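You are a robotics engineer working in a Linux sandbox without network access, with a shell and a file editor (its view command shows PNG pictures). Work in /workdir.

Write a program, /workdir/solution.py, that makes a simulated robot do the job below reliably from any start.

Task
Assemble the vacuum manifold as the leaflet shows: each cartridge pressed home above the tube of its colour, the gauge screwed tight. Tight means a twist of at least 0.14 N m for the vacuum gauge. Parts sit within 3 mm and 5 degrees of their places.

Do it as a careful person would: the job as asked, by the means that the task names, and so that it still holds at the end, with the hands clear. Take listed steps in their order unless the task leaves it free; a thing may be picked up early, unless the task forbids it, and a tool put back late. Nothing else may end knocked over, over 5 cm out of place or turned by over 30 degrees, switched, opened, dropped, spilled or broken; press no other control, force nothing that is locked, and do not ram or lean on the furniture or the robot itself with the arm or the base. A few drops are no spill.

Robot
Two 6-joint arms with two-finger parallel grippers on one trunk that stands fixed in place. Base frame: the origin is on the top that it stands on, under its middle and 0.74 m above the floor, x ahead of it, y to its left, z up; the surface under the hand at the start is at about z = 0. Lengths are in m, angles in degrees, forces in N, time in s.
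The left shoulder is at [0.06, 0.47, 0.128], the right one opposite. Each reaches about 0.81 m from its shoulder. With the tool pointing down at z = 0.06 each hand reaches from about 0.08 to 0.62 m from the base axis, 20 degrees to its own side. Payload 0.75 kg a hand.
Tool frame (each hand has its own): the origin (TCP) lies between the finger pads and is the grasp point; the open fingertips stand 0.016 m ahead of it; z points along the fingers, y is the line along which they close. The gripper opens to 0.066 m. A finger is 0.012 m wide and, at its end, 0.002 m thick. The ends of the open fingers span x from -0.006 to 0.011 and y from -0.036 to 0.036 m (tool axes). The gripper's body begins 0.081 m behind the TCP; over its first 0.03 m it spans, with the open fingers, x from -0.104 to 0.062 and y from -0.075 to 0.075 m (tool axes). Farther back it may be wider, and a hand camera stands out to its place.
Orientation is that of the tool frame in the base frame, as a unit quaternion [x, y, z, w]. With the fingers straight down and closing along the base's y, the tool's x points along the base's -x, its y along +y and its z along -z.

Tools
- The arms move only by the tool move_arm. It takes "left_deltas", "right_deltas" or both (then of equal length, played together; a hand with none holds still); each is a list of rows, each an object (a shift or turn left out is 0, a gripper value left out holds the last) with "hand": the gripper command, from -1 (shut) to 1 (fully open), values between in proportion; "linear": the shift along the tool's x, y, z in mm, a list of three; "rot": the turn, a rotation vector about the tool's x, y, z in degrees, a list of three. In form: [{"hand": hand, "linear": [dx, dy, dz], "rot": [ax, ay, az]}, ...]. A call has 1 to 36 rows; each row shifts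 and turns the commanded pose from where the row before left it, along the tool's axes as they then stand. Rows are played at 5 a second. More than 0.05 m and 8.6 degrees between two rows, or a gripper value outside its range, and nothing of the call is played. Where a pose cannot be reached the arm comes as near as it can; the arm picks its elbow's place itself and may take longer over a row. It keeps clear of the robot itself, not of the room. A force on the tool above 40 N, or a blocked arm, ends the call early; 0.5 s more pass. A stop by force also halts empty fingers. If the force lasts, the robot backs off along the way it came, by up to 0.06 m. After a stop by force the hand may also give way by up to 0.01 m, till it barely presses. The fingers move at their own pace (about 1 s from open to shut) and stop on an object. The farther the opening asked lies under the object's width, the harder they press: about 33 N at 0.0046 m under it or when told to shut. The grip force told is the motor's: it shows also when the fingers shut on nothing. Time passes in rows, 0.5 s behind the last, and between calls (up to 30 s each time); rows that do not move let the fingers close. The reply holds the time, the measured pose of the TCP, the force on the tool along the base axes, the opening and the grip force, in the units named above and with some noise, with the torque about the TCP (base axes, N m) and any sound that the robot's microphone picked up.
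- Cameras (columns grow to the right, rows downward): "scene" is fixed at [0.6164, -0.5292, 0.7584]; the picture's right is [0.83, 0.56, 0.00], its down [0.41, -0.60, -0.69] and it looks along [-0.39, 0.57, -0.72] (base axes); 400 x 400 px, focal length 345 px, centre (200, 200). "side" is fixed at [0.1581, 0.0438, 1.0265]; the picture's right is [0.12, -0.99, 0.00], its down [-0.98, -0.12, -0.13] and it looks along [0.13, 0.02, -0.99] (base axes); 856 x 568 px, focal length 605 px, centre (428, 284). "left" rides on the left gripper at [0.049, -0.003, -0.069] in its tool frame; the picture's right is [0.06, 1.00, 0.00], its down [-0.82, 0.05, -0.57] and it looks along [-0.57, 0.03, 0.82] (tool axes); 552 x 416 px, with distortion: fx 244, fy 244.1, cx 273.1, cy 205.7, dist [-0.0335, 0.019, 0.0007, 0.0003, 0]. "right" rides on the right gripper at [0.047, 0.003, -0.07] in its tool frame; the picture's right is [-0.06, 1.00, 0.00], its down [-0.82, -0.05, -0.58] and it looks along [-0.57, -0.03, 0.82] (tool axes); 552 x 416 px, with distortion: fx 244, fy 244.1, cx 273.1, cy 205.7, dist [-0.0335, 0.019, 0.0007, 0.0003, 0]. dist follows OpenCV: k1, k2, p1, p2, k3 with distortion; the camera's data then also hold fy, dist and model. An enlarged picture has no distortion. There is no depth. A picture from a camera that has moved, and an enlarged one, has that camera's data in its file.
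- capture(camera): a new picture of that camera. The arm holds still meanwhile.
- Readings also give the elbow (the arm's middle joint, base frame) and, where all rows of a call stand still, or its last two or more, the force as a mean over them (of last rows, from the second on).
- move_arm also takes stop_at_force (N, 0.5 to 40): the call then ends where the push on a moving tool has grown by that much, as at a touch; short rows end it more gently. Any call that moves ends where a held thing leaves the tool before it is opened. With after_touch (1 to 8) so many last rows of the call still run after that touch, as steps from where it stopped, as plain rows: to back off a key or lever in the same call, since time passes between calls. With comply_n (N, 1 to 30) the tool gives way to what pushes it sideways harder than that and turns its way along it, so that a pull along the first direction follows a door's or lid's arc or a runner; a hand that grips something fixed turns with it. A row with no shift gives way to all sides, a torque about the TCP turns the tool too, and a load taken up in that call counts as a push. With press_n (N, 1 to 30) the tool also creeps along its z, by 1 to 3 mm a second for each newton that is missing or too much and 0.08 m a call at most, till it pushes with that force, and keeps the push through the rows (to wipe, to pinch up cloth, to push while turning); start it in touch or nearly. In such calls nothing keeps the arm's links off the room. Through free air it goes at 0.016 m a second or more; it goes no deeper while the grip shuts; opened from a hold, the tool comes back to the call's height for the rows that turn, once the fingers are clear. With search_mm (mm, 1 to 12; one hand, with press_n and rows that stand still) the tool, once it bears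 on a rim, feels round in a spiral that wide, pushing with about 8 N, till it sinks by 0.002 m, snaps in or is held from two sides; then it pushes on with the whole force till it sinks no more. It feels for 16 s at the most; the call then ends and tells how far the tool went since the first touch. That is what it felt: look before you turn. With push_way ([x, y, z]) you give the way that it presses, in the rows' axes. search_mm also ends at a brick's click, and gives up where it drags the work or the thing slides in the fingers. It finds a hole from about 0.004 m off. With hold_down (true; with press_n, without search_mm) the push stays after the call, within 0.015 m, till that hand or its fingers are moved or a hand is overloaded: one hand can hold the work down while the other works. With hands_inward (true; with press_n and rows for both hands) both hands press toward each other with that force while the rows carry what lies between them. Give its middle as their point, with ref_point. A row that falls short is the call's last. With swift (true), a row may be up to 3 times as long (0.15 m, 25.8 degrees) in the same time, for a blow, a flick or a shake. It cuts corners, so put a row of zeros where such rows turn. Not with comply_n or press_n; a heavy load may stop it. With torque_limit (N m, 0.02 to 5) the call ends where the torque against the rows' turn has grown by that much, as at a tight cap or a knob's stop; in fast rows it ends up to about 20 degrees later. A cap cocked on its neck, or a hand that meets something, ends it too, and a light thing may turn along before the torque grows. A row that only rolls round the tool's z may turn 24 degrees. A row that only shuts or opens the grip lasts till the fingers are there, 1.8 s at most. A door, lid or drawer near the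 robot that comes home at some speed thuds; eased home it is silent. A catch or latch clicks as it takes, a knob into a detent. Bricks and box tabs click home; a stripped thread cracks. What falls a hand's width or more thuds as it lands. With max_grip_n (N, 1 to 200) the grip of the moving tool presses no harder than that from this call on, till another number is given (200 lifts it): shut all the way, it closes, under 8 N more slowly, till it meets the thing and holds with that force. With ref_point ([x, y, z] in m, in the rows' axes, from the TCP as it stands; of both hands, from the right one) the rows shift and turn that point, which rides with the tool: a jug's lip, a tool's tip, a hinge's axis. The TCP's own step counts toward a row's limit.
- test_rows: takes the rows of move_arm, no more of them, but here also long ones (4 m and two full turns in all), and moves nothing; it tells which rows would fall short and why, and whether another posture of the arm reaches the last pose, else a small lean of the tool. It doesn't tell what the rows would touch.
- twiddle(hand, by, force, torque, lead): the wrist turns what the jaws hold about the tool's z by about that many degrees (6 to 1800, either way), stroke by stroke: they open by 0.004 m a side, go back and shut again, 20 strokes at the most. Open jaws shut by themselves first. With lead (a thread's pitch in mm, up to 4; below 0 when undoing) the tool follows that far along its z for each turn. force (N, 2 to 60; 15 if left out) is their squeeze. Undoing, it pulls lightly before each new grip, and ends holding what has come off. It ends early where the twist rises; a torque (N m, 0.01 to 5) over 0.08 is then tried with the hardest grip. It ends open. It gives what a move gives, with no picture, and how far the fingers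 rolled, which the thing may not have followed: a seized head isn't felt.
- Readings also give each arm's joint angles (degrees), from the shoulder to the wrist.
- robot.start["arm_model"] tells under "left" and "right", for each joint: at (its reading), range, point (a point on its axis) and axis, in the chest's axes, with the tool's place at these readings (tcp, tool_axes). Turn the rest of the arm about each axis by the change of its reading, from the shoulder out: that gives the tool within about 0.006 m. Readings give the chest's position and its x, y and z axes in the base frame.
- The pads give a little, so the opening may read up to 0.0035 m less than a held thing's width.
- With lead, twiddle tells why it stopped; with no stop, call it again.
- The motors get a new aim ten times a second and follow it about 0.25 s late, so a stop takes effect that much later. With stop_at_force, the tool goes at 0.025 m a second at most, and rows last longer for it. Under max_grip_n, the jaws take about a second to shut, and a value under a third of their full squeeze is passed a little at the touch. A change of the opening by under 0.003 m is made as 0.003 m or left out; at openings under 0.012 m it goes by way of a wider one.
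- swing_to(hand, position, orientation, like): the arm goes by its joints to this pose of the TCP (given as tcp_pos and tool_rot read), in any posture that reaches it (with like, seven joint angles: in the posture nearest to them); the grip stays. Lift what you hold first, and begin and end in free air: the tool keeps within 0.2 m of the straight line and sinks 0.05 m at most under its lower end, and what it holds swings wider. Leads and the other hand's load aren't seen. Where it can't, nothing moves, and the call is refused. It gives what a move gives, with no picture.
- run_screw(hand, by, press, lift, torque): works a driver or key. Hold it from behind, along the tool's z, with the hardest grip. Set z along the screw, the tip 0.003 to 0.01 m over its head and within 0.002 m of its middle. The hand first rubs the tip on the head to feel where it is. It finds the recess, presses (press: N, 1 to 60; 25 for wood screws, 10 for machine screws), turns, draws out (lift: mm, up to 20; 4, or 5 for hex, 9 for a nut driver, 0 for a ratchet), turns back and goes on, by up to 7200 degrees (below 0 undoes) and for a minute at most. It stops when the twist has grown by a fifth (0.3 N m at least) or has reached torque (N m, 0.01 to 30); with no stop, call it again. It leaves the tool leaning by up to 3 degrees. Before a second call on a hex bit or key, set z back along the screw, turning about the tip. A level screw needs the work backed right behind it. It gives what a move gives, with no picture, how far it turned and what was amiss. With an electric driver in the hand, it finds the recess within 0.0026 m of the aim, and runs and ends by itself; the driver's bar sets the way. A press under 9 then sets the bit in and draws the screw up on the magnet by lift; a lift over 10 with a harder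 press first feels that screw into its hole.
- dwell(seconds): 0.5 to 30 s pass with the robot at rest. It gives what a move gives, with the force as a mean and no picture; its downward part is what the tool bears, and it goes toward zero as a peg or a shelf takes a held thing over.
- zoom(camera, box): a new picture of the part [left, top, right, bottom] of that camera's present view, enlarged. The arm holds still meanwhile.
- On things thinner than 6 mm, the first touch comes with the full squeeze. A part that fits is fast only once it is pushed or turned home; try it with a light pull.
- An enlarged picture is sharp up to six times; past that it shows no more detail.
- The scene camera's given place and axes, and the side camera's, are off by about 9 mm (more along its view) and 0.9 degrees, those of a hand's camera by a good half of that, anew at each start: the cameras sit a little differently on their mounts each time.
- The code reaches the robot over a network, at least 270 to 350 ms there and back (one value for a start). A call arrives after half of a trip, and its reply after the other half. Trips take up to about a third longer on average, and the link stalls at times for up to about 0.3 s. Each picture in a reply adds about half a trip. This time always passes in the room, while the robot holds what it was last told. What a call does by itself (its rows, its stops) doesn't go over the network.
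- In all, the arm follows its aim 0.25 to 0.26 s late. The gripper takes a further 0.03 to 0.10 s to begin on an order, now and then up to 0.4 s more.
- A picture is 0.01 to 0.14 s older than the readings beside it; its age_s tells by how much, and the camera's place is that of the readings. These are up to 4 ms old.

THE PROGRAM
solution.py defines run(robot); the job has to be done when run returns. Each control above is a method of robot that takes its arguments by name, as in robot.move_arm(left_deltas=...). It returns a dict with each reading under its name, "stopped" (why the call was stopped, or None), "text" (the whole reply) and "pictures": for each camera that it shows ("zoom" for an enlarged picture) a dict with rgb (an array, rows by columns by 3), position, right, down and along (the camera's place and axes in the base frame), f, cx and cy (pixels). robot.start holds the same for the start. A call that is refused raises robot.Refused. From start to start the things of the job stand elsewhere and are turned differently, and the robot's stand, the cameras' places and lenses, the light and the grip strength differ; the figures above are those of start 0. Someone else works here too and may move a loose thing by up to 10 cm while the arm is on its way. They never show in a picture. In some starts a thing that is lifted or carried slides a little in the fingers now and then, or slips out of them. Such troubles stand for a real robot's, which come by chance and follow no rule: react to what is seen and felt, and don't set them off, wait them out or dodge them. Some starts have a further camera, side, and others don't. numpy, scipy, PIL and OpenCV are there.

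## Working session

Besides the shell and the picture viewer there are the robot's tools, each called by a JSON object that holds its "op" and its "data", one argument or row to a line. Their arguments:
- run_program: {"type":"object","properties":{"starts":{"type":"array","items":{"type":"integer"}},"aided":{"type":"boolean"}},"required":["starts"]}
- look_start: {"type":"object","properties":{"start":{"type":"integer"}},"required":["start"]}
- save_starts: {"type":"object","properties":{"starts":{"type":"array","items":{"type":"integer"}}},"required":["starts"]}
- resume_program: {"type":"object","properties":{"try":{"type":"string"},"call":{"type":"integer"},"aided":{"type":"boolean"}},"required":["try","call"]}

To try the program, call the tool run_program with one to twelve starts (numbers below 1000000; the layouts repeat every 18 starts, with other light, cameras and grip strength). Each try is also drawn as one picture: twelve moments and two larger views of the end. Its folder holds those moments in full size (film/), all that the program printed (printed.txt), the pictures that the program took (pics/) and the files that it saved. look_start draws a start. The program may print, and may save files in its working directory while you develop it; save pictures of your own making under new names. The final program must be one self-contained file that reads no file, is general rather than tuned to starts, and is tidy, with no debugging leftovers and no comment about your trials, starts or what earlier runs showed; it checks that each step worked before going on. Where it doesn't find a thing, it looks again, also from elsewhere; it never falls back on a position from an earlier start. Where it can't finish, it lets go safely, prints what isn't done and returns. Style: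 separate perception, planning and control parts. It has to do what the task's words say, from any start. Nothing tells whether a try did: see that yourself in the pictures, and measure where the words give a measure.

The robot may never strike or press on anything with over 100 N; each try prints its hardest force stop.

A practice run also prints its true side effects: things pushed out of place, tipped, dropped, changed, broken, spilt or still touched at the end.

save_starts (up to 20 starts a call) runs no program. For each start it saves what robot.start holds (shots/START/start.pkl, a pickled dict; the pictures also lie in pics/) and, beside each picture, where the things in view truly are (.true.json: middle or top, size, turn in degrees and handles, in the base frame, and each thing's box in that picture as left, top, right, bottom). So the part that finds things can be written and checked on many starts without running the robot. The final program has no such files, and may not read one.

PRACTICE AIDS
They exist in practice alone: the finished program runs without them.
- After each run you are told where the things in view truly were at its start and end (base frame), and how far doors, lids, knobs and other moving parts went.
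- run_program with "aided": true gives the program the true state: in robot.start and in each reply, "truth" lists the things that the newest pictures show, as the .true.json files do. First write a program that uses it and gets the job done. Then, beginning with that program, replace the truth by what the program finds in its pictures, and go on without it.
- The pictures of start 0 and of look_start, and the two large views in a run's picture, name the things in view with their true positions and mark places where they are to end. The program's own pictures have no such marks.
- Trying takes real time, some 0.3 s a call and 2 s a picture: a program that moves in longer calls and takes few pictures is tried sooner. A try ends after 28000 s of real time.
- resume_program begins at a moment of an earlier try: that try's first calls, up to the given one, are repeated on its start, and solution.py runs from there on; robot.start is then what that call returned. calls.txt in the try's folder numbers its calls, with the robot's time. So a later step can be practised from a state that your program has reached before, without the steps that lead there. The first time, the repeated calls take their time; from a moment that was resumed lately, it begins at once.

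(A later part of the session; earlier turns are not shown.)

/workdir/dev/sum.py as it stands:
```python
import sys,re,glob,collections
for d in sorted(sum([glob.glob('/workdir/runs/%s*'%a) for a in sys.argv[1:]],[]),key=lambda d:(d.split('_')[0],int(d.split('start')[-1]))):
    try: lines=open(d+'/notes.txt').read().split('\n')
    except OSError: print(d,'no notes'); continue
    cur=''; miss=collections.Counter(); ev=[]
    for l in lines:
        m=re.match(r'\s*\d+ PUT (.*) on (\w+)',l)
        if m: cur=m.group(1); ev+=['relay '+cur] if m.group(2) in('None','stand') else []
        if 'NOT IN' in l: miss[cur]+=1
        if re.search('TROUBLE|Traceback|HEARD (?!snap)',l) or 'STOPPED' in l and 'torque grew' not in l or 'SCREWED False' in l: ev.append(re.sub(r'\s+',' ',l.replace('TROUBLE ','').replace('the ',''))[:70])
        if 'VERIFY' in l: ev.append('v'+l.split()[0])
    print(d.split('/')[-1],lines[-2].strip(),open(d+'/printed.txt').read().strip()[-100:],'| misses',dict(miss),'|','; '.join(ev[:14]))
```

{"op": "run_program", "data": {
  "starts": [119,120,121,122,123,124,126,127,128,129,130,131]
}}

```text
start 119: the program ran to its end; ended at 929 s after 469 calls; force stops 0; side effects: none; picture: runs/048_start119/film.png
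truly, at the start (base frame, m): manifold tank middle [0.293, -0.083, 0.053], turned -23.0 degrees; collection rack middle [0.404, 0.167, 0.042], turned -79.0 degrees; manifold lid middle [0.228, 0.077, 0.016], turned -12.0 degrees; red collection tube middle [0.305, -0.269, 0.042], turned -93.0 degrees; yellow collection tube middle [0.303, -0.319, 0.042], turned -93.0 degrees; blue collection tube middle [0.308, -0.219, 0.042], turned -93.0 degrees; vacuum gauge middle [0.331, -0.375, 0.04], turned -93.0 degrees; red cartridge middle [0.26, -0.51, 0.009], turned -75.0 degrees; yellow cartridge middle [0.113, -0.156, 0.009], turned 111.0 degrees; blue cartridge middle [0.217, -0.331, 0.009], turned -39.0 degrees; cartridge stand middle [0.334, -0.3, 0.016], turned -93.0 degrees; top plate middle [0.275, 0.815, 0.014], turned -84.0 degrees; leaflet middle [0.582, -0.143, 0.133], turned -86.0 degrees
truly, at the end (base frame, m): manifold tank middle [0.293, -0.083, 0.053], turned -23.0 degrees; collection rack middle [0.282, -0.079, 0.056], turned -23.0 degrees; manifold lid middle [0.283, -0.079, 0.116], turned -23.0 degrees; red collection tube middle [0.22, -0.052, 0.057], turned -63.0 degrees; yellow collection tube middle [0.251, -0.066, 0.057], turned -52.0 degrees; blue collection tube middle [0.283, -0.079, 0.057], turned -73.0 degrees; vacuum gauge middle [0.347, -0.107, 0.14], turned -61.0 degrees; red cartridge middle [0.22, -0.053, 0.157], turned -164.0 degrees; yellow cartridge middle [0.252, -0.066, 0.157], turned -79.0 degrees; blue cartridge middle [0.283, -0.079, 0.157], turned -42.0 degrees; cartridge stand middle [0.332, -0.301, 0.016], turned -93.0 degrees
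The manifold is assembled.

start 120: the program ran to its end; ended at 808 s after 403 calls; force stops 0; side effects: none; picture: runs/048_start120/film.png
truly, at the start (base frame, m): manifold tank middle [0.326, -0.07, 0.053], turned -78.0 degrees; collection rack middle [0.466, 0.041, 0.042], turned 102.0 degrees; manifold lid middle [0.241, 0.243, 0.016], turned 158.0 degrees; red collection tube middle [0.393, -0.332, 0.042], turned -77.0 degrees; yellow collection tube middle [0.404, -0.381, 0.042], turned -77.0 degrees; blue collection tube middle [0.381, -0.283, 0.042], turned -77.0 degrees; vacuum gauge middle [0.446, -0.427, 0.04], turned -77.0 degrees; red cartridge middle [0.49, -0.116, 0.008], turned -115.0 degrees; yellow cartridge middle [0.176, -0.09, 0.009], turned 145.0 degrees; blue cartridge middle [0.209, -0.202, 0.009], turned -122.0 degrees; cartridge stand middle [0.429, -0.354, 0.016], turned -77.0 degrees; top plate middle [0.325, 0.765, 0.014], turned -84.0 degrees
truly, at the end (base frame, m): manifold tank middle [0.326, -0.07, 0.053], turned -78.0 degrees; collection rack middle [0.324, -0.06, 0.056], turned -79.0 degrees; manifold lid middle [0.324, -0.059, 0.116], turned -79.0 degrees; red collection tube middle [0.311, 0.007, 0.057], turned -90.0 degrees; yellow collection tube middle [0.317, -0.028, 0.057], turned -78.0 degrees; blue collection tube middle [0.323, -0.061, 0.057], turned -96.0 degrees; vacuum gauge middle [0.338, -0.128, 0.14], turned -28.0 degrees; red cartridge middle [0.311, 0.008, 0.157], turned 176.0 degrees; yellow cartridge middle [0.317, -0.026, 0.157], turned -30.0 degrees; blue cartridge middle [0.324, -0.059, 0.157], turned 180.0 degrees; cartridge stand middle [0.427, -0.355, 0.016],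 turned -77.0 degrees
The manifold is assembled.

start 121: the program ran to its end; ended at 816 s after 404 calls; force stops 0; side effects: none; picture: runs/048_start121/film.png
truly, at the start (base frame, m): manifold tank middle [0.198, -0.003, 0.053], turned -165.0 degrees; collection rack middle [0.424, 0.349, 0.042], turned -44.0 degrees; manifold lid middle [0.103, 0.231, 0.016], turned -96.0 degrees; red collection tube middle [0.26, -0.19, 0.042], turned -94.0 degrees; yellow collection tube middle [0.256, -0.24, 0.042], turned -94.0 degrees; blue collection tube middle [0.263, -0.14, 0.042], turned -94.0 degrees; vacuum gauge middle [0.283, -0.296, 0.04], turned -94.0 degrees; red cartridge middle [0.397, -0.158, 0.009], turned -51.0 degrees; yellow cartridge middle [0.248, 0.166, 0.009], turned -97.0 degrees; blue cartridge middle [0.137, -0.157, 0.009], turned -20.0 degrees; cartridge stand middle [0.288, -0.222, 0.016], turned -94.0 degrees; leaflet middle [0.558, 0.016, 0.133], turned -88.0 degrees
truly, at the end (base frame, m): manifold tank middle [0.198, -0.002, 0.053], turned -165.0 degrees; collection rack middle [0.208, 0.001, 0.056], turned -165.0 degrees; manifold lid middle [0.208, 0.0, 0.116], turned -165.0 degrees; red collection tube middle [0.274, 0.019, 0.057], turned -45.0 degrees; yellow collection tube middle [0.241, 0.011, 0.057], turned -34.0 degrees; blue collection tube middle [0.208, 0.002, 0.057], turned -45.0 degrees; vacuum gauge middle [0.141, -0.018, 0.14], turned -55.0 degrees; red cartridge middle [0.274, 0.017, 0.157], turned 168.0 degrees; yellow cartridge middle [0.241, 0.008, 0.157], turned 154.0 degrees; blue cartridge middle [0.209, -0.001, 0.157], turned -144.0 degrees; cartridge stand middle [0.286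, -0.223, 0.016], turned -94.0 degrees; glassware stand middle [0.165, -0.83, 0.017], turned -90.0 degrees
The manifold is assembled.

start 122: the program ran to its end; ended at 782 s after 393 calls; force stops 0; side effects: none; picture: runs/048_start122/film.png
truly, at the start (base frame, m): manifold tank middle [0.354, -0.006, 0.053], turned 13.0 degrees; collection rack middle [0.417, 0.225, 0.042], turned 71.0 degrees; manifold lid middle [0.047, 0.261, 0.016], turned 118.0 degrees; red collection tube middle [0.181, -0.218, 0.042], turned -76.0 degrees; yellow collection tube middle [0.193, -0.266, 0.042], turned -76.0 degrees; blue collection tube middle [0.169, -0.169, 0.042], turned -76.0 degrees; vacuum gauge middle [0.235, -0.313, 0.04], turned -76.0 degrees; red cartridge middle [0.349, -0.139, 0.009], turned -80.0 degrees; yellow cartridge middle [0.308, 0.195, 0.009], turned -18.0 degrees; blue cartridge middle [0.365, -0.307, 0.009], turned -95.0 degrees; cartridge stand middle [0.217, -0.24, 0.016], turned -76.0 degrees; leaflet middle [0.615, 0.065, 0.133], turned -94.0 degrees
truly, at the end (base frame, m): manifold tank middle [0.354, -0.005, 0.053], turned 13.0 degrees; collection rack middle [0.342, -0.008, 0.056], turned 13.0 degrees; manifold lid middle [0.344, -0.009, 0.116], turned 13.0 degrees; red collection tube middle [0.277, -0.023, 0.057], turned -32.0 degrees; yellow collection tube middle [0.309, -0.016, 0.057], turned -27.0 degrees; blue collection tube middle [0.342, -0.009, 0.057], turned -47.0 degrees; vacuum gauge middle [0.412, 0.007, 0.14], turned -67.0 degrees; red cartridge middle [0.277, -0.024, 0.157], turned -48.0 degrees; yellow cartridge middle [0.311, -0.016, 0.157], turned 57.0 degrees; blue cartridge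 middle [0.344, -0.009, 0.157], turned -23.0 degrees; cartridge stand middle [0.217, -0.241, 0.016], turned -76.0 degrees; glassware stand middle [0.165, -0.83, 0.017], turned -90.0 degrees
The manifold is assembled.

start 123: the program ran to its end; ended at 827 s after 405 calls; force stops 0; side effects: none; picture: runs/048_start123/film.png
truly, at the start (base frame, m): manifold tank middle [0.376, 0.143, 0.053], turned -124.0 degrees; collection rack middle [0.299, 0.437, 0.042], turned -54.0 degrees; manifold lid middle [0.152, 0.218, 0.016], turned -109.0 degrees; red collection tube middle [0.225, -0.203, 0.042], turned -97.0 degrees; yellow collection tube middle [0.219, -0.253, 0.042], turned -97.0 degrees; blue collection tube middle [0.232, -0.154, 0.042], turned -97.0 degrees; vacuum gauge middle [0.242, -0.311, 0.04], turned -97.0 degrees; red cartridge middle [0.314, -0.081, 0.009], turned -21.0 degrees; yellow cartridge middle [0.215, -0.093, 0.009], turned -120.0 degrees; blue cartridge middle [0.275, -0.025, 0.008], turned -83.0 degrees; cartridge stand middle [0.251, -0.237, 0.016], turned -97.0 degrees; leaflet middle [0.628, 0.014, 0.133], turned -92.0 degrees
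truly, at the end (base frame, m): manifold tank middle [0.376, 0.143, 0.053], turned -124.0 degrees; collection rack middle [0.381, 0.151, 0.056], turned -124.0 degrees; manifold lid middle [0.381, 0.151, 0.116], turned -124.0 degrees; red collection tube middle [0.42, 0.207, 0.057], turned 40.0 degrees; yellow collection tube middle [0.4, 0.18, 0.057], turned 41.0 degrees; blue collection tube middle [0.381, 0.151, 0.057], turned -52.0 degrees; vacuum gauge middle [0.341, 0.093, 0.14], turned -104.0 degrees; red cartridge middle [0.419, 0.208, 0.157], turned 155.0 degrees; yellow cartridge middle [0.4, 0.18, 0.157], turned 46.0 degrees; blue cartridge middle [0.381, 0.151, 0.157], turned -175.0 degrees; cartridge stand middle [0.251, -0.238, 0.016], turned -97.0 degrees; glassware stand middle [0.165, -0.83, 0.017], turned -90.0 degrees
The manifold is assembled.

start 124: the program ran to its end; ended at 780 s after 385 calls; force stops 0; side effects: none; picture: runs/048_start124/film.png
truly, at the start (base frame, m): manifold tank middle [0.207, -0.017, 0.053], turned -154.0 degrees; collection rack middle [0.348, 0.168, 0.042], turned 7.0 degrees; manifold lid middle [0.177, 0.219, 0.016], turned 75.0 degrees; red collection tube middle [0.245, -0.309, 0.042], turned -83.0 degrees; yellow collection tube middle [0.251, -0.359, 0.042], turned -83.0 degrees; blue collection tube middle [0.238, -0.26, 0.042], turned -83.0 degrees; vacuum gauge middle [0.287, -0.41, 0.04], turned -83.0 degrees; red cartridge middle [0.302, -0.144, 0.009], turned -99.0 degrees; yellow cartridge middle [0.177, -0.158, 0.009], turned 24.0 degrees; blue cartridge middle [0.392, -0.076, 0.009], turned 161.0 degrees; cartridge stand middle [0.278, -0.335, 0.016], turned -83.0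 degrees; top plate middle [0.275, 0.815, 0.014], turned -84.0 degrees
truly, at the end (base frame, m): manifold tank middle [0.207, -0.017, 0.053], turned -154.0 degrees; collection rack middle [0.215, -0.013, 0.056], turned -154.0 degrees; manifold lid middle [0.217, -0.013, 0.116], turned -154.0 degrees; red collection tube middle [0.277, 0.017, 0.057], turned 25.0 degrees; yellow collection tube middle [0.247, 0.002, 0.057], turned 6.0 degrees; blue collection tube middle [0.215, -0.014, 0.057], turned -15.0 degrees; vacuum gauge middle [0.154, -0.044, 0.14], turned -24.0 degrees; red cartridge middle [0.279, 0.016, 0.157], turned 180.0 degrees; yellow cartridge middle [0.248, 0.001, 0.157], turned -78.0 degrees; blue cartridge middle [0.218, -0.014, 0.157], turned -154.0 degrees; cartridge stand middle [0.276, -0.336, 0.016], turned -83.0 degrees; top plate middle [0.275, 0.815, 0.014], turned -84.0 degrees
The manifold is assembled.

start 126: the program ran to its end; ended at 952 s after 467 calls; force stops 0; side effects: none; picture: runs/048_start126/film.png
truly, at the start (base frame, m): manifold tank middle [0.391, 0.036, 0.053], turned 95.0 degrees; collection rack middle [0.508, 0.219, 0.042], turned 94.0 degrees; manifold lid middle [0.276, 0.257, 0.016], turned -95.0 degrees; red collection tube middle [0.287, -0.218, 0.042], turned -84.0 degrees; yellow collection tube middle [0.292, -0.268, 0.042], turned -84.0 degrees; blue collection tube middle [0.282, -0.168, 0.042], turned -84.0 degrees; vacuum gauge middle [0.327, -0.32, 0.04], turned -84.0 degrees; red cartridge middle [0.285, -0.063, 0.009], turned 41.0 degrees; yellow cartridge middle [0.273, 0.076, 0.008], turned 50.0 degrees; blue cartridge middle [0.473, -0.055, 0.009], turned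 89.0 degrees; cartridge stand middle [0.32, -0.245, 0.016], turned -84.0 degrees; leaflet middle [0.659, 0.108, 0.133], turned -92.0 degrees
truly, at the end (base frame, m): manifold tank middle [0.391, 0.036, 0.053], turned 95.0 degrees; collection rack middle [0.393, 0.027, 0.056], turned 95.0 degrees; manifold lid middle [0.391, 0.026, 0.116], turned 95.0 degrees; red collection tube middle [0.398, -0.04, 0.057], turned -136.0 degrees; yellow collection tube middle [0.396, -0.006, 0.057], turned -126.0 degrees; blue collection tube middle [0.394, 0.028, 0.057], turned -161.0 degrees; vacuum gauge middle [0.385, 0.095, 0.14], turned 101.0 degrees; red cartridge middle [0.397, -0.042, 0.157], turned 141.0 degrees; yellow cartridge middle [0.394, -0.008, 0.157], turned 71.0 degrees; blue cartridge middle [0.391, 0.026, 0.157], turned 17.0 degrees; cartridge stand middle [0.319, -0.246, 0.016], turned -84.0 degrees; top plate middle [0.325, 0.865, 0.014], turned -84.0 degrees; glassware stand middle [0.215, -0.88, 0.017], turned -90.0 degrees
The manifold is assembled.

start 127: the program ran to its end; ended at 834 s after 387 calls; force stops 0; side effects: none; picture: runs/048_start127/film.png
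truly, at the start (base frame, m): manifold tank middle [0.254, -0.043, 0.053], turned 87.0 degrees; collection rack middle [0.531, 0.262, 0.042], turned -138.0 degrees; manifold lid middle [0.038, 0.158, 0.016], turned 134.0 degrees; red collection tube middle [0.243, -0.321, 0.042], turned -78.0 degrees; yellow collection tube middle [0.253, -0.37, 0.042], turned -78.0 degrees; blue collection tube middle [0.232, -0.272, 0.042], turned -78.0 degrees; vacuum gauge middle [0.294, -0.418, 0.04], turned -78.0 degrees; red cartridge middle [0.385, -0.132, 0.008], turned -24.0 degrees; yellow cartridge middle [0.403, 0.008, 0.009], turned -153.0 degrees; blue cartridge middle [0.113, -0.002, 0.009], turned 133.0 degrees; cartridge stand middle [0.278, -0.344, 0.016], turned -78.0 degrees; leaflet middle [0.605, -0.095, 0.133], turned -99.0 degrees
truly, at the end (base frame, m): manifold tank middle [0.254, -0.043, 0.053], turned 87.0 degrees; collection rack middle [0.252, -0.052, 0.056], turned 87.0 degrees; manifold lid middle [0.252, -0.055, 0.116], turned 87.0 degrees; red collection tube middle [0.249, -0.12, 0.057], turned -123.0 degrees; yellow collection tube middle [0.251, -0.087, 0.057], turned -113.0 degrees; blue collection tube middle [0.253, -0.052, 0.057], turned -134.0 degrees; vacuum gauge middle [0.256, 0.015, 0.14], turned -21.0 degrees; red cartridge middle [0.249, -0.123, 0.157], turned -46.0 degrees; yellow cartridge middle [0.251, -0.089, 0.157], turned -173.0 degrees; blue cartridge middle [0.252, -0.055, 0.157], turned 28.0 degrees; cartridge stand middle [0.276, -0.345, 0.016], turned -78.0 degrees; top plate middle [0.275, 0.815, 0.014], turned -84.0 degrees; green chloride ball middle [0.265, 0.912, 0.034], turned -90.0 degrees
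The manifold is assembled.

start 128: the program ran to its end; ended at 771 s after 394 calls; force stops 0; side effects: none; picture: runs/048_start128/film.png
truly, at the start (base frame, m): manifold tank middle [0.267, 0.031, 0.053], turned -109.0 degrees; collection rack middle [0.337, 0.336, 0.042], turned -63.0 degrees; manifold lid middle [0.059, 0.256, 0.016], turned 31.0 degrees; red collection tube middle [0.206, -0.255, 0.042], turned -76.0 degrees; yellow collection tube middle [0.219, -0.303, 0.042], turned -76.0 degrees; blue collection tube middle [0.194, -0.206, 0.042], turned -76.0 degrees; vacuum gauge middle [0.261, -0.349, 0.04], turned -76.0 degrees; red cartridge middle [0.127, 0.0, 0.009], turned 169.0 degrees; yellow cartridge middle [0.067, -0.275, 0.009], turned 71.0 degrees; blue cartridge middle [0.388, -0.1, 0.009], turned 98.0 degrees; cartridge stand middle [0.243, -0.276, 0.016], turned -76.0 degrees; leaflet middle [0.56, -0.042, 0.133], turned -96.0 degrees
truly, at the end (base frame, m): manifold tank middle [0.267, 0.031, 0.053], turned -109.0 degrees; collection rack middle [0.271, 0.043, 0.056], turned -109.0 degrees; manifold lid middle [0.27, 0.041, 0.116], turned -109.0 degrees; red collection tube middle [0.294, 0.108, 0.057], turned -62.0 degrees; yellow collection tube middle [0.283, 0.074, 0.057], turned -48.0 degrees; blue collection tube middle [0.272, 0.042, 0.057], turned -68.0 degrees; vacuum gauge middle [0.248, -0.025, 0.14], turned -48.0 degrees; red cartridge middle [0.293, 0.106, 0.157], turned 55.0 degrees; yellow cartridge middle [0.282, 0.073, 0.157], turned -34.0 degrees; blue cartridge middle [0.27, 0.041, 0.157], turned -36.0 degrees; cartridge stand middle [0.241, -0.278, 0.016], turned -76.0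 degrees
The manifold is assembled.

start 129: the program ran to its end; ended at 824 s after 403 calls; force stops 0; side effects: none; picture: runs/048_start129/film.png
truly, at the start (base frame, m): manifold tank middle [0.198, 0.039, 0.053], turned -7.0 degrees; collection rack middle [0.384, 0.392, 0.042], turned 113.0 degrees; manifold lid middle [0.155, 0.294, 0.016], turned 19.0 degrees; red collection tube middle [0.271, -0.191, 0.042], turned -97.0 degrees; yellow collection tube middle [0.265, -0.241, 0.042], turned -97.0 degrees; blue collection tube middle [0.277, -0.142, 0.042], turned -97.0 degrees; vacuum gauge middle [0.289, -0.299, 0.04], turned -97.0 degrees; red cartridge middle [0.305, -0.379, 0.009], turned -91.0 degrees; yellow cartridge middle [0.18, -0.227, 0.009], turned -55.0 degrees; blue cartridge middle [0.09, -0.067, 0.009], turned -35.0 degrees; leaflet middle [0.506, -0.039, 0.133], turned -90.0 degrees; cartridge stand middle [0.298, -0.225, 0.016], turned -97.0 degrees
truly, at the end (base frame, m): manifold tank middle [0.198, 0.039, 0.053], turned -7.0 degrees; collection rack middle [0.188, 0.042, 0.056], turned -7.0 degrees; manifold lid middle [0.188, 0.041, 0.116], turned -7.0 degrees; red collection tube middle [0.12, 0.049, 0.057], turned -77.0 degrees; yellow collection tube middle [0.155, 0.045, 0.057], turned -67.0 degrees; blue collection tube middle [0.189, 0.043, 0.057], turned -66.0 degrees; vacuum gauge middle [0.258, 0.033, 0.14], turned -55.0 degrees; red cartridge middle [0.121, 0.049, 0.157], turned -48.0 degrees; yellow cartridge middle [0.155, 0.045, 0.157], turned -38.0 degrees; blue cartridge middle [0.188, 0.041, 0.157], turned 64.0 degrees; cartridge stand middle [0.296, -0.226, 0.016], turned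 -97.0 degrees; top plate middle [0.225, 0.865, 0.014], turned -84.0 degrees
The manifold is assembled.

start 130: the program ran to its end; ended at 961 s after 483 calls; force stops 0; side effects: none; picture: runs/048_start130/film.png
truly, at the start (base frame, m): manifold tank middle [0.22, -0.005, 0.053], turned -5.0 degrees; collection rack middle [0.268, 0.396, 0.042], turned 36.0 degrees; manifold lid middle [0.112, 0.268, 0.016], turned 93.0 degrees; red collection tube middle [0.265, -0.225, 0.042], turned -90.0 degrees; yellow collection tube middle [0.265, -0.275, 0.042], turned -90.0 degrees; blue collection tube middle [0.265, -0.175, 0.042], turned -90.0 degrees; vacuum gauge middle [0.295, -0.33, 0.04], turned -90.0 degrees; red cartridge middle [0.102, -0.263, 0.009], turned 122.0 degrees; yellow cartridge middle [0.36, 0.116, 0.009], turned -30.0 degrees; blue cartridge middle [0.442, -0.121, 0.009], turned -65.0 degrees; cartridge stand middle [0.295, -0.255, 0.016], turned -90.0 degrees; leaflet middle [0.615, -0.055, 0.133], turned -85.0 degrees
truly, at the end (base frame, m): manifold tank middle [0.22, -0.006, 0.053], turned -5.0 degrees; collection rack middle [0.209, -0.004, 0.056], turned -5.0 degrees; manifold lid middle [0.208, -0.005, 0.116], turned -5.0 degrees; red collection tube middle [0.141, 0.002, 0.057], turned -52.0 degrees; yellow collection tube middle [0.175, -0.001, 0.057], turned -62.0 degrees; blue collection tube middle [0.208, -0.005, 0.057], turned -64.0 degrees; vacuum gauge middle [0.278, -0.011, 0.14], turned -54.0 degrees; red cartridge middle [0.14, 0.001, 0.157], turned -59.0 degrees; yellow cartridge middle [0.174, -0.002, 0.157], turned 47.0 degrees; blue cartridge middle [0.208, -0.005, 0.157], turned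 -27.0 degrees; cartridge stand middle [0.294, -0.256, 0.016], turned -90.0 degrees; glassware stand middle [0.165, -0.88, 0.017], turned -90.0 degrees
The manifold is assembled.

start 131: the program ran to its end; ended at 747 s after 382 calls; force stops 0; side effects: none; picture: runs/048_start131/film.png
truly, at the start (base frame, m): manifold tank middle [0.391, 0.137, 0.053], turned -98.0 degrees; collection rack middle [0.503, 0.381, 0.042], turned 41.0 degrees; manifold lid middle [0.157, 0.292, 0.016], turned -19.0 degrees; red collection tube middle [0.198, -0.06, 0.042], turned -104.0 degrees; yellow collection tube middle [0.186, -0.109, 0.042], turned -104.0 degrees; blue collection tube middle [0.211, -0.012, 0.042], turned -104.0 degrees; vacuum gauge middle [0.201, -0.169, 0.04], turned -104.0 degrees; red cartridge middle [0.386, -0.137, 0.009], turned 8.0 degrees; yellow cartridge middle [0.254, 0.135, 0.008], turned 117.0 degrees; blue cartridge middle [0.31, -0.051, 0.008], turned -45.0 degrees; cartridge stand middle [0.22, -0.097, 0.016], turned -104.0 degrees; leaflet middle [0.637, 0.03, 0.133], turned -85.0 degrees
truly, at the end (base frame, m): manifold tank middle [0.391, 0.137, 0.053], turned -98.0 degrees; collection rack middle [0.392, 0.146, 0.056], turned -98.0 degrees; manifold lid middle [0.391, 0.149, 0.116], turned -98.0 degrees; red collection tube middle [0.4, 0.213, 0.057], turned -38.0 degrees; yellow collection tube middle [0.397, 0.179, 0.057], turned -38.0 degrees; blue collection tube middle [0.392, 0.146, 0.057], turned -48.0 degrees; vacuum gauge middle [0.382, 0.08, 0.14], turned -76.0 degrees; red cartridge middle [0.401, 0.216, 0.157], turned -156.0 degrees; yellow cartridge middle [0.396, 0.183, 0.157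], turned -170.0 degrees; blue cartridge middle [0.391, 0.149, 0.157], turned -147.0 degrees; glassware stand middle [0.215, -0.83, 0.017], turned -90.0 degrees
The manifold is assembled.
```

```bash
cd /workdir; python3 dev/sum.py 048 | cut -c1-260; grep -h "PLACED" runs/048_*/notes.txt | awk '{$1="";print}' | grep "rack\|lid" | cut -c1-70
```

```text
048_start119 469 END t=929 The manifold is assembled. | misses {} |  47 rack cannot be put in its place as it is held; relay rack;  85 rack is held up on its way down; relay rack; 129 rack is held up on its way down; relay rack
048_start120 403 END t=808 The manifold is assembled. | misses {} | relay rack
048_start121 404 END t=816 The manifold is assembled. | misses {} | v266; 279 red cartridge is not where it was; v283; v358
048_start122 393 END t=782 The manifold is assembled. | misses {} | 
048_start123 405 END t=827 The manifold is assembled. | misses {} | v333
048_start124 385 END t=779 The manifold is assembled. | misses {} | v313
048_start126 467 END t=952 The manifold is assembled. | misses {} | v340; v379; 392 blue cartridge is not where it was; v396; relay blue cartridge
048_start127 387 END t=834 The manifold is assembled. | misses {} | v42;  51 rack is not where it was; v56
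048_start128 394 END t=771 The manifold is assembled. | misses {} | 
048_start129 403 END t=823 The manifold is assembled. | misses {} | v284; v357
048_start130 483 END t=960 The manifold is assembled. | misses {} |  46 STOPPED: stopped in row 7 (left hand): held thing left tool; comma;  46 rack slipped out of fingers; v50;  84 rack does not show in fingers; relay rack; 113 rack has shifted in fingers; re
048_start131 382 END t=746 The manifold is assembled. | misses {} | 
 PLACED rack [-0.3 0.3 -0.3] tilt [0.2 0.4]
 PLACED rack [-1.4 -0.6 -0.3] tilt [0.3 0.6]
 PLACED rack [ 1.5 0.3 -0.2] tilt [-0.4 0.2]
 PLACED rack [-1. 0.8 -1.7] tilt [-0.1 -0.2]
 PLACED lid [-0. -1.6 -0.6] tilt [0.3 0.3]
 PLACED rack [ 1.8 3.9 -0.3] tilt [-0.1 -0.9]
 PLACED rack [-0.7 -1.3 -1.6] tilt [0.3 0.2]
 PLACED lid [-0.8 0.5 -0.4] tilt [0.6 0. ]
 PLACED rack [-1.1 0.8 -1.2] tilt [ 0.2 -0.6]
 PLACED lid [-0.3 0.2 -0.4] tilt [ 0.3 -0.8]
 PLACED rack [-0.1 0.2 -1.4] tilt [ 0. -0.1]
 PLACED lid [-0.5 0. -0.5] tilt [ 0.1 -0.7]
 PLACED rack [-0.6 1. -1.2] tilt [-0.1 0. ]
 PLACED lid [0.2 0.4 0.1] tilt [-0.3 -0.2]
 PLACED rack [-1.2 0.7 -0.9] tilt [ 0.4 -0.3]
 PLACED lid [-0.5 0.3 -0.6] tilt [ 0.6 -0.6]
 PLACED rack [ 0. -0.8 -1.2] tilt [ 0. -0.2]
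 PLACED lid [ 0.1 -0.3 -0.7] tilt [ 0. -0.3]
 PLACED rack [-1.6 1.1 -1.1] tilt [ 0.5 -0.2]
 PLACED lid [-1.1 0.2 -0.5] tilt [ 0.6 -0.1]
 PLACED rack [-0.2 0. -1. ] tilt [-0.1 -0. ]
 PLACED lid [-1.4 1.1 0. ] tilt [ 0.1 -0.1]
 PLACED rack [ 0.1 1.5 -1.2] tilt [-0.2 -1.2]
 PLACED lid [ 0.2 0.9 -0.5] tilt [-0. -0.3]
 PLACED rack [-0.8 0.1 -0.2] tilt [-0.9 0.6]
 PLACED rack [ 4.9 -1.8 -0.4] tilt [-0.2 0.2]
 PLACED rack [-0.2 0.9 -1.3] tilt [ 0.2 -0.1]
 PLACED lid [ 0.6 0. -1.3] tilt [ 0.2 -0.4]
 PLACED rack [-0.5 -0.2 -0.9] tilt [-0.1 0. ]
 PLACED lid [-1.4 0.3 -0.2] tilt [ 0.1 -0.3]
```

```bash
cd /workdir; awk '$1<=175' runs/048_start119/notes.txt | grep -v " see tank\| see stand\| see leaflet" | cut -c1-135 | head -120
```

```text
 35 STATE survey
 35 TAKE left rack t=64 lean -30 open 30 cost 0.1
 41   l see rack q0.81 n145 moved [ 0.  -1.3 -0.6] [-0.2  0.3 -0.3]
 42   slide 41: off [ 0.6  0.2 -0.4] 0.4° F [-7.4  5.   0. ]
 43   l see rack q0.79 n141 moved [-0.3 -0.1 -0.4] [-0.   0.1  0. ]
 44   slide 22: off [-0.2 -0.4 -0.5] 0.3° F [-6.3  3.7  0.7]
 45   grip 0 -> 7.1 32.9
 46   slide 35: off [ 0.1  0.4 -5.4] 0.6° F [ 0.7  0.1 -7.8]
 47   choose rack 0 slid [ 1.1 -0.  -0.7] [ 0.  -0.7  0.3] 
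 47 TROUBLE the rack cannot be put in its place as it is held
 47 PUT rack on None t=98 h 0 open 22 cost 0.1
 50   choose rack 0 slid [ 0.6 -0.  -0.6] [0.1 0.  0.1] 
 52   slide 13: off [ 1.  -0.1  0.3] 0.2° F [0.8 1.2 1.9]
 53   slide 28: off [-0.8 -0.8  1.1] 0.4° F [ 1.9 -1.3  3.3]
 54   slide 2: off [-0.5 -0.  -1. ] 0.0° F [ 3.7 -2.4  5.3]
 55   slide 0: off [ 0.1  0.2 -0.1] 0.3° F [-1.5  1.5  3.2]
 56   grip 22 -> 22.3 0.0
 57   slide 60: off [-0.   0.6 -0.3] 0.2° F [-9.5  4.7 -1.9]
 58   l see rack q0.87 n129 moved [-0.   0.5 -1.6] [-0.4  0.3 -0.2]
 58 PLACED rack [-0.3  0.3 -0.3] tilt [0.2 0.4] 
 58 TAKE left rack t=118 lean 30 open 30 cost 0.0
 61   l see rack q0.92 n181 moved [ 0.8  0.3 -0.1] [ 0.1 -0.4  0.1]
 62   slide 39: off [ 0.9 -0.3 -0.2] 0.3° F [10.6 -6.1 -1.4]
 63   l see rack q0.87 n186 moved [-0.  -0.2  0.1] [-0.  -0.1  0. ]
 64   slide 2: off [ 1.2 -0.   1.1] 0.0° F [11.2 -5.6 -1. ]
 65   slide 22: off [ 0.4 -1.2  0.3] 0.5° F [ 4.5 -2.7  0.9]
 66   grip 0 -> 7.1 32.7
 67   slide 35: off [-1.7  1.5 -4.3] 0.8° F [ 1.4 -1.5 -7.8]
 68   choose rack 0 slid [-0.2 -0.6  0.1] [-0.2  0.4  0.4] 
 68 PUT rack on tank t=137 h 3 open 12 cost 1.2
 72   choose rack 0 slid [-0.2  0.2 -0. ] [ 0.1 -0.2 -0.2] 
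 73   WATCH
 76   r see rack q0.82 n122 moved [ 0.  -1.7 -1.8] [ 0.5 -0.2  0. ]
 77   slide 11: off [ 0.6  0.1 -4.9] 0.5° F [  8.9 -25.6   3.7]
 78   l see rack q0.94 n81 moved [0. 0. 0.] [ 0. -0. -0.]
 79   r see rack q0.79 n209 moved [-0.1 -0.5  0.6] [ 0.  -0.  -0.1]
 79   foot [ 0.2  0.2 94.6] tilt [ 0.1 -0.6] doubt 0.71 
 80   slide 13: off [-0.   0.2 -0.8] 0.4° F [  6.9 -25.4   3.7]
 81   l see rack q0.94 n82 moved [0.  0.1 0. ] [ 0.1 -0.1 -0. ]
 82   r see rack q0.79 n218 moved [-0.2 -0.3  0.1] [-0. -0. -0.]
 82   foot [-0.3  0.3 80.4] tilt [-0.  -0.5] doubt 0.66 
 82   IN 80.4 + 0.4
 83   slide 21: off [ 0.1 -0.  -1.2] 0.1° F [  7.3 -23.3   1.6]
 84   slide 27: off [-0.3 -0.5 12.6] 1.1° F [ 0.1 -2.   2.5]
 85   slide 61: off [0.1 1.2 1.8] 0.5° F [-6.8 19.8 -7.6]
 85 TROUBLE the rack is held up on its way down
 85 PUT rack on None t=171 h 0 open 22 cost 0.0
 91   choose rack 0 slid [ 4.3  0.5 -2.3] [ 0.4 -2.9 -0. ] 
 92   slide 11: off [-0.3  0.4 -3.8] 0.3° F [ 2.3 -0.6 -5.6]
 96   slide 10: off [ 0.8 -0.3  2.1] 0.4° F [ 6.7 -2.4  1.1]
 97   slide 30: off [ 0.4 -0.5  2.1] 0.5° F [ 1.5 -0.5  2.7]
 98   slide 2: off [-0.5 -0.7 -0.4] 0.0° F [-6.3  2.7  0.8]
 99   slide 0: off [-0.4  0.1  0.2] 0.3° F [0.  0.3 1.4]
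100   grip 22 -> 22.3 0.1
101   slide 60: off [-0.5  0.6  2. ] 0.2° F [-13.6   6.6  -3. ]
102   l see rack q0.86 n200 moved [-1.2 -0.2 -1.1] [-0.7  0.3  0.4]
102 PLACED rack [-1.4 -0.6 -0.3] tilt [0.3 0.6] 
102 TAKE left rack t=204 lean 30 open 30 cost 0.0
105   l see rack q0.89 n175 moved [ 0.1  0.1 -0.4] [ 0.1  0.  -0. ]
106   slide 39: off [ 0.8 -1.  -1.1] 0.2° F [15.7 -7.  -1.4]
107   l see rack q0.85 n186 moved [ 0.1 -0.3  0. ] [-0.  -0.1  0. ]
108   slide 2: off [ 0.5 -0.1 -0. ] 0.2° F [15.  -6.2 -1. ]
109   slide 20: off [ 1.  -0.2  0. ] 0.2° F [15.  -6.9 -1.5]
110   grip 0 -> 7.1 32.9
111   slide 35: off [-0.2  0.5 -3.2] 0.4° F [ 1.1  0.2 -7.6]
112   choose rack 0 slid [-0.1 -0.2  0.2] [-0.1  0.3 -0. ] 
112 PUT rack on tank t=218 h 3 open 12 cost 1.2
116   choose rack 0 slid [-0.2 -0.2 -0. ] [-0.  -0.1  0. ] 
117   WATCH
120   r see rack q0.82 n116 moved [ 0.2 -1.2 -0.9] [ 0.2 -0.2  0.1]
121   slide 10: off [-0.   0.  -4.4] 0.5° F [  8.1 -26.3   4.7]
122   l see rack q0.91 n84 moved [0. 0. 0.] [ 0.1 -0.   0. ]
123   r see rack q0.78 n190 moved [ 0.2 -0.6  0.5] [ 0.1 -0.  -0.1]
123   foot [ 0.3  0.3 94.9] tilt [-0.2 -0.6] doubt 0.78 
124   slide 14: off [-1.2  0.1 -0.8] 0.3° F [ 2.8 -8.2 -3.9]
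125   l see rack q0.88 n84 moved [-0.  0.  0.] [ 0.1 -0.1  0. ]
126   r see rack q0.82 n191 moved [ 0.1 -0.1  0.2] [ 0.  -0.1  0.1]
126   foot [-1.1  0.5 80.5] tilt [ 0.1 -0.3] doubt 0.74 
126   IN 80.5 + 0.4
127   slide 21: off [-0.2 -0.1 -0.7] 0.4° F [  6.4 -22.1   1.7]
128   slide 27: off [-0.7  0.1 17.5] 1.5° F [ 0.5 -2.4  3.2]
129   slide 56: off [0.1 2.6 0.8] 0.4° F [-6.  18.8 -7.6]
129 TROUBLE the rack is held up on its way down
129 PUT rack on None t=250 h 0 open 22 cost 0.1
135   choose rack 0 slid [ 4.2 -0.1 -3. ] [-0.  -3.1  0.1] 
136   slide 12: off [-1.4  1.8 -1.9] 0.4° F [ 0.3 -0.5 -7.5]
140   slide 11: off [ 1.  -0.6  1.3] 0.2° F [ 0.2 -0.7  3. ]
141   slide 29: off [ 0.4 -1.8  1.7] 0.5° F [1.2 0.1 3.2]
142   slide 3: off [ 0.7  0.3 -0.7] 0.5° F [ 2.2 -1.9  5. ]
143   slide 0: off [0. 0. 0.] 0.0° F [-2.3  0.1  3.6]
144   grip 22 -> 22.3 0.0
145   slide 60: off [-0.5 -0.7 -0.5] 0.3° F [ 0.5 -1.5 -6.5]
146   l see rack q0.86 n179 moved [ 1.2  0.5 -0.8] [-0.2 -0.4 -0.5]
146 PLACED rack [ 1.5  0.3 -0.2] tilt [-0.4  0.2] 
146 TAKE left rack t=286 lean -30 open 30 cost 0.1
149   l see rack q0.75 n143 moved [ 0.1 -0.3 -0.5] [-0.1  0.4 -0. ]
150   slide 39: off [ 0.  -0.3  0.6] 0.6° F [1.4 0.7 4.6]
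151   l see rack q0.79 n140 moved [-0.3 -0.3 -0.4] [-0.1  0.1  0.1]
152   slide 23: off [ 0.6 -0.5  2. ] 0.4° F [0.3 0.5 5.3]
153   slide 2: off [ 0.8 -0.4  0.1] 0.2° F [ 2.3 -0.1  3.3]
154   grip 0 -> 7.1 33.0
155   slide 35: off [-1.8  1.1 -2.6] 0.7° F [ 0.8 -0.5 -7.2]
156   choose rack 0 slid [-0.1  0.1  0.3] [ 0.   0.1 -0. ] 
156 PUT rack on tank t=305 h 3 open 12 cost 1.1
159   choose rack 0 slid [-0.7 -0.1  0.1] [-0.1  0.4  0. ] 
160   WATCH
163   r see rack q0.87 n128 moved [ 0.2 -1.  -0.5] [ 0.2 -0.2  0.1]
164   slide 10: off [ 0.8 -0.8 -3.7] 0.5° F [  9.1 -25.4   5.5]
165   l see rack q0.61 n93 moved [-0.  0. -0.] [-0. -0. -0.]
166   r see rack q0.83 n217 moved [-0.1 -0.4  0.5] [ 0.2 -0.1 -0. ]
166   foot [ 0.2 -0.8 95.8] tilt [ 0.4 -0.2] doubt 0.74 
167   slide 2: off [ 0.5 -0.  -1.5] 0.3° F [  6.8 -21.2   3.4]
168   slide 14: off [ 1.  -0.2  0.9] 0.2° F [  7.9 -25.4   3.2]
169   l see rack q0.58 n93 moved [-0.5 -0.1  0.7] [-0.   0.7  0.3]
170   r see rack q0.81 n218 moved [ 0.4 -0.5 -0.7] [ 0.1 -0.5 -0. ]
170   foot [ 0.8 -0.5 82. ] tilt [ 0.3 -0. ] doubt 0.71 
170   IN 82.0 + 0.6
171   slide 23: off [-0.5 -0.1 -0.6] 0.3° F [  7.  -22.5   1.4]
172   slide 27: off [-0.2 -0.6  4.6] 0.5° F [ 0.1 -1.9  3.3]
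173   slide 33: off [-0.1 -0.7  6.5] 0.7° F [-0.7 -2.4  3.1]
```

```bash
cd /workdir; cat src/j_handling.py
```

```text
# =============================================================================
# Handling: taking a thing, putting it in its place, and screwing it in
# =============================================================================

IN_HAND, SLID_IN_HAND = spread_of((2, 0.4, 2), (0.8, 3, 0.8)), spread_of((7, 1, 7), (5, 12, 2))


class Handling:
    """One hand at work on one thing."""

    def __init__(self, scout, hand, thing):
        self.scout, self.world, self.body = scout, scout.world, scout.body
        self.hand, self.arm, self.thing = hand, scout.body.arms[hand], thing

    def look(self, close=True):
        return self.scout.look(self.hand, self.thing.family(), self.thing.solids() if close else None)

    def approach(self, access, blind=False):
        """Brings the open fingers to just before the thing. False if it does not show on the way."""
        thing, arm = self.thing, self.arm
        self.body.travel(self.hand, self.hand.kinematics.solve(access.tool(thing.pose(), STANDOFF)), access.opening)
        if not (self.look(close=False).seen or self.look().seen or blind):
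            return False
        arm.slide(access.tool(thing.pose(), 22 * MM))
        if not (self.look().seen or blind):
            arm.slide(access.tool(thing.pose(), STANDOFF))
            return False
        return True

    def reach(self, access):
        """Brings the open fingers round the thing. If it does not show, it is first looked at from elsewhere."""
        thing, arm, before = self.thing, self.arm, self.thing.pose()
        if not self.approach(access):
            self.scout.verify(thing.family()[0])
            if not thing.known() or apart(before, thing.pose())[0] > 8 * MM:
                raise Trouble(f"the {thing.name} is not where it was")
            self.approach(access, blind=True)
        arm.settle(access.tool(thing.pose(), 20 * MM), 1.6 * MM, 6 * MM)
        arm.slide(access.tool(thing.pose()), pace=0.2)
        arm.settle(access.tool(thing.pose()), 1.6 * MM, 1.8 * MM)
        if apart(self.hand.pose(), access.tool(thing.pose()))[0] > 4 * MM:
            self.give_up(access, f"the fingers did not get round the {thing.name}")

    def close(self, access, force=200):
        self.arm.grip(0, max_grip_n=force)
        if not -4 * MM < self.hand.gap - access.grasp.width < 2 * MM:
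            self.give_up(access, f"the fingers did not close on the {self.thing.name}")

    def leave(self, access):
        if self.arm.strain.any():
            self.arm.slide(self.hand.pose())
        self.arm.grip(access.opening)
        self.arm.back_off(access.way * STANDOFF)

    def give_up(self, access, reason):
        self.thing.failed_grips.append(access.tool(self.thing.pose()))
        self.leave(access)
        self.thing.loosen(spread_of(4, 3))
        self.scout.verify(self.thing)
        raise Trouble(reason)

    def note_hold(self, access):
        """The thing now rides with this hand. The pads have squared it up along the line on which they close."""
        planned = inverse(turn(EZ * access.spin) @ access.grasp.T)
        off = twist_of(inverse(self.hand.pose()) @ self.thing.pose() @ inverse(planned)) * [1, 0, 1, 0, 1, 0]
        self.thing.put(self.hand, step(off) @ planned, IN_HAND, pivot=PAD)
        self.thing.width = access.grasp.width

    def take(self, access):
        """Grips the thing and lifts it clear."""
        self.reach(access)
        self.close(access)
        lift = HOVER + lift_from(Site(self.thing.parent, self.thing.placement.local()))
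        self.note_hold(access)
        self.arm.back_off(EZ * (lift + 3 * MM))
        self.check_hold()

    def check_hold(self):
        """Sees how the thing sits in the fingers now. It may have slid, or swung about the pads."""
        thing, hand, eyes = self.thing, self.hand, self.scout.eyes
        thing.loosen(IN_HAND)
        held = pose(-PAD) @ thing.placement.local()
        swung = [(hand, Placement(pose(PAD) @ turn(EY * swing * DEG) @ held, SLID_IN_HAND, PAD))
                 for swing in sorted(range(-100, 101, 20), key=abs)]
        if not eyes.choose(eyes.shoot(hand, thing.solids()), thing, [(hand, thing.placement), swung[0]], eyes.GOOD_FIT):
            eyes.choose(eyes.shoot(hand), thing, swung)


class Receiving(Handling):
    """Takes a thing out of the other hand, which holds it from below."""

    def __init__(self, scout, thing, meeting):
        super().__init__(scout, meeting.taking.hand, thing)
        self.meeting, self.giver = meeting, Handling(scout, meeting.giving.hand, thing)

    def run(self):
        self.body.travel(self.giver.hand, self.meeting.postures[0])
        self.giver.check_hold()
        self.reach(self.meeting.taking)
        self.close(self.meeting.taking)
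        self.note_hold(self.meeting.taking)
        self.giver.leave(self.meeting.giving)
        self.check_hold()

    def approach(self, access, blind=False):
        """Only now does it show which end of the thing is which."""
        thing, eyes = self.thing, self.scout.eyes
        self.body.move(self.hand, self.hand.kinematics.solve(access.tool(thing.pose(), STANDOFF)), access.opening)
        places = [(thing.parent, Placement(thing.placement.local() @ turn(EZ * spin), IN_HAND, PAD))
                  for spin in (0, np.pi)]
        if not eyes.choose(eyes.shoot(self.hand), thing, places, eyes.GOOD_FIT):
            raise Trouble(f"the {thing.name} does not show in the other hand")
        access.spin = np.pi * (thing.placement is places[1][1])
        self.arm.slide(access.tool(thing.pose(), 22 * MM))
        self.look()
        return True

    def give_up(self, access, reason):
        self.leave(access)
        raise Trouble(reason)


class Placing(Handling):
    """Puts a held thing on a site. Where the hand's own camera cannot tell well enough how the two
    are lined up, the other hand watches from the side."""

    def __init__(self, scout, thing, site):
        super().__init__(scout, thing.parent, thing)
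        self.site, self.stop = site, Stop(self.world, thing, site, taking=False)
        self.landmarks = [] if site.parent is None else site.parent.family() + [
            other for other in self.world.things if other.known() and site.parent in other.family()[:-1]]
        self.watcher, self.viewpoints = None, []
        self.plan()

    def plan(self):
        self.held = self.thing.placement.local()
        self.access = self.stop.access(self.hand, Grasp(inverse(self.held), self.thing.width))

    def tool(self, height, aim=(0, 0, 0)):
        seat = self.site.pose() @ pose(aim) @ turn(EZ * self.access.spin)
        return shifted(seat @ inverse(self.thing.placement.local()), EZ * height)

    def height(self):
        return self.thing.pose()[2, 3] - self.site.pose()[2, 3]

    def run(self):
        if self.access is None:
            raise Trouble(f"the {self.thing.name} cannot be put in its place as it is held")
        self.hover()
        if self.site.parent:
            self.insert()
        if self.site.snaps:
            self.press()
        else:
            self.lower()
        self.release()

    def hover(self):
        """Carries the thing to above its site, and makes sure that the site is still there."""
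        self.body.travel(self.hand, self.hand.kinematics.solve(self.tool(self.stop.lift + 6 * MM)))
        self.keep_plan()
        seen = self.scout.look(self.hand, self.landmarks).seen
        while self.landmarks and not seen.intersection(self.landmarks):
            if len(self.viewpoints) == 3:
                self.landmarks[0].lose()
                raise Trouble(f"the {self.landmarks[0].name} is not where it was")
            seen = self.watch()

    def has_shifted(self):
        held, middle = self.thing.placement.local(), pose(self.thing.middle)
        slid, turned = apart(self.held @ middle, held @ middle)
        if self.thing.is_round:
            turned = angle_between(self.held[:3, 2], held[:3, 2])
        return slid > 3 * MM or turned > 4 * DEG

    def keep_plan(self):
        """Looks at the hold, and plans anew if it has changed."""
        self.check_hold()
        if self.has_shifted():
            self.arm.back_off(EZ * max(self.stop.lift + 0.015 - self.height(), 0.005))
            self.plan()
            if self.access is None:
                raise Trouble(f"the {self.thing.name} has shifted in the fingers")
            self.body.move(self.hand, self.hand.kinematics.solve(self.tool(self.stop.lift + 6 * MM)))

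    def scene(self):
        """The thing where it is, and where it will enter."""
        if self.site.parent and not self.thing.is_round:
            return self.thing.solids() + self.site.parent.solids()
        return self.thing.solids() + self.thing.shape.placed(shifted(self.site.pose(), EZ * (self.site.depth - 0.015)))

    def watch(self):
        """Takes the other hand to a new view from the side. Gives the things that it sees."""
        watcher, kinematics = self.world.other(self.hand), self.hand.kinematics
        postures = [kinematics.solve(T) for T in (self.tool(0), shifted(self.tool(0), self.access.way * STANDOFF))]
        room = Room(self.world, watcher, self.body.obstacles(watcher),
                    beside=[self.hand.joints()] + [q for q in postures if q is not None])
        own = apply(self.hand.pose(), self.hand.mount.T[:3, 3])
        hidden_by = self.world.solids(*self.landmarks[:1])
        distances, slant = ((0.2, 0.4), 55 * DEG) if self.thing.is_round else ((0.25, 0.45), 45 * DEG)
        _, posture = viewpoint(room, self.scene(), hidden_by, distances, slant, [own, *self.viewpoints], self.scout.rng)
        self.body.move(watcher, posture, FULL_GAP)
        self.watcher = watcher
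        self.viewpoints.append(apply(watcher.pose(), watcher.mount.T[:3, 3]))
        return self.scout.look(watcher, [*self.landmarks, self.thing]).seen

    def observe(self):
        """Looks closely with each camera at hand. True if the thing itself was seen."""
        cameras = [self.hand, self.watcher] if self.watcher else [self.hand]
        things = [*self.landmarks, self.thing]
        return any([self.thing in self.scout.look(camera, things, self.scene()).seen for camera in cameras])

    def doubt(self):
        """How uncertain it is where the thing's foot is over its site, at the worst end."""
        covariance = self.world.expect(self.site.parent.chain(), self.thing.chain())[1]
        swing = 0 if self.thing.is_round else covariance[5, 5] * self.thing.shape.halves.max() ** 2
        return np.sqrt(eigvalsh(covariance[:2, :2])[-1] + swing)

    def insert(self):
        """Tries the mouth lightly until the thing is in it, aiming a little elsewhere after each miss."""
        above, misses = self.site.depth + 7 * MM, []
        while len(misses) < 10:
            aim = next_aim([inverse(self.site.pose()) @ follow(chain)[0] for chain in misses])
            self.line_up(above, aim, views=min(len(misses) // 2 + bool(misses or self.site.snaps), 4))
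            self.arm.heard = ""
            self.go_down(max(self.site.depth - 11 * MM, self.access.height), aim)
            self.thing.loosen(IN_HAND)
            if not self.observe():
                self.check_hold()
            if self.is_in():
                return
            misses.append(self.thing.chain())
            self.arm.back_off(EZ * (above + self.thing.slope() - self.height()))
            self.keep_plan()
        raise Trouble(f"the {self.thing.name} does not go in")

    def line_up(self, height, aim, views):
        """Holds the thing over its site, with at least so many side views, and more while in doubt."""
        if self.height() > height + 15 * MM:
            self.arm.settle(self.tool(self.height()), 2 * MM, 5 * MM)
        self.arm.slide(self.tool(height, aim))
        seen = self.observe()
        while len(self.viewpoints) < max(views, 3 * (not seen), int(min(self.doubt() / (0.42 * MM), 2))):
            self.watch()
            seen |= self.observe()
        if not seen:
            raise Trouble(f"the {self.thing.name} does not show in the fingers")
        self.arm.settle(self.tool(height - 2 * MM, aim), 1.1 * MM, 4 * MM)

    def is_in(self):
        return self.height() + self.thing.slope() < 0.98 * self.site.depth - 2 * MM or "snap" in self.arm.heard

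    def go_down(self, height, aim=(0, 0, 0)):
        """Lowers the thing to a height; to its seat, till it bears on it."""
        self.arm.slide(self.tool(height, aim), pace=0.2, strain=0)
        if height == 0:
            self.arm.slide(self.tool(0, aim), strain=self.arm.strain_for(-3 * EZ, self.site.pose()[:3, 3]))

    def lower(self):
        """Lowers the thing in stages to where it is let go, unless it is held up on the way."""
        way = self.height() - self.access.height
        for height in self.access.height + np.arange(np.ceil((way - 4 * MM) / 0.03))[::-1] * 0.028:
            self.go_down(height)
            if self.height() > height + 11 * MM:
                self.arm.back_off(EZ * (self.stop.lift - self.height()))
                raise Trouble(f"the {self.thing.name} is held up on its way down")

    def press(self):
        """Pushes straight down along the thing, ever harder, until it snaps home."""
        for force in (6, 10, 14, 18, 22, 26):
            if "snap" in self.arm.heard:
                break
            self.arm.slide(self.tool(0), strain=self.arm.strain_for(-EZ * force, self.site.pose()[:3, 3]))
            self.thing.loosen(IN_HAND)
            self.observe()

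    def release(self):
        """Lets go, backs away and sees where the thing has come to rest."""
        thing, site = self.thing, self.site
        if self.arm.strain.any():
            self.arm.slide(self.tool(self.height()) if site.snaps else self.hand.pose())
        spread = spread_of((2, 2, 3), 2.5) if site.parent else spread_of((4, 4, 0.5), (2, 2, 8))
        thing.put(site.parent, site.local @ turn(EZ * self.access.spin), spread)
        self.leave(self.access)
        if not self.observe():
            self.scout.verify(thing)


class Screwing(Handling):
    """Screws an upright thing in, stroke by stroke, until the twist says that it is tight."""

    PITCH = 1.35 * MM

    def __init__(self, scout, thing, stroke):
        super().__init__(scout, stroke.access.hand, thing)
        self.stroke, self.access = stroke, stroke.access

    def run(self):
        self.reach(self.access)
        turned, tight, snug = 0.0, False, False
        while not tight and turned < 5 * 2 * np.pi:
            self.close(self.access, 200 if snug else 20)
            start = self.hand.pose()
            if snug:
                tight, snug = self.tighten(), False
            else:
                snug = not self.turn(self.stroke.angle, 1.0, torque_limit=0.1)
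            angle = abs(rotation_vector(self.hand.pose()[:3, :3] @ start[:3, :3].T)[2])
            turned += max(angle, 20 * DEG)
            self.arm.grip(self.access.opening, max_grip_n=200)
            sunk = shifted(self.thing.placement.local(), -EZ * self.PITCH * angle / (2 * np.pi))
            self.thing.put(self.thing.parent, sunk, spread_of((0.3, 0.3, 0.6), 0.6))
            if not tight:
                self.turn(-angle, 1.0)
                self.look()
                self.arm.settle(self.access.tool(self.thing.pose()), 1.6 * MM, 2.5 * MM)
        self.leave(self.access)
        self.thing.family()[0].loosen(NUDGED)
        self.look(close=False)
        self.look()
        return tight

    def turn(self, angle, pace, **limits):
        path = self.stroke.path(angle, sink=max(angle, 0) * self.PITCH / (2 * np.pi))
        if path is None:
            self.give_up(self.access, "the stroke is out of reach")
        return self.arm.follow(path, pace, **limits)

    def tighten(self):
        """Turns on bit by bit while the seal gives way. True if the twist has been well above what counts as tight."""
        firm = 0
        for _ in range(14):
            self.turn(2 * DEG, 0.4)
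            twist = self.arm.reply[self.hand.name + "_ft_torque"][2]
            firm += twist > 0.19
            if twist > 0.38 and firm > 1 or firm == 8:
                return True
        return False
```

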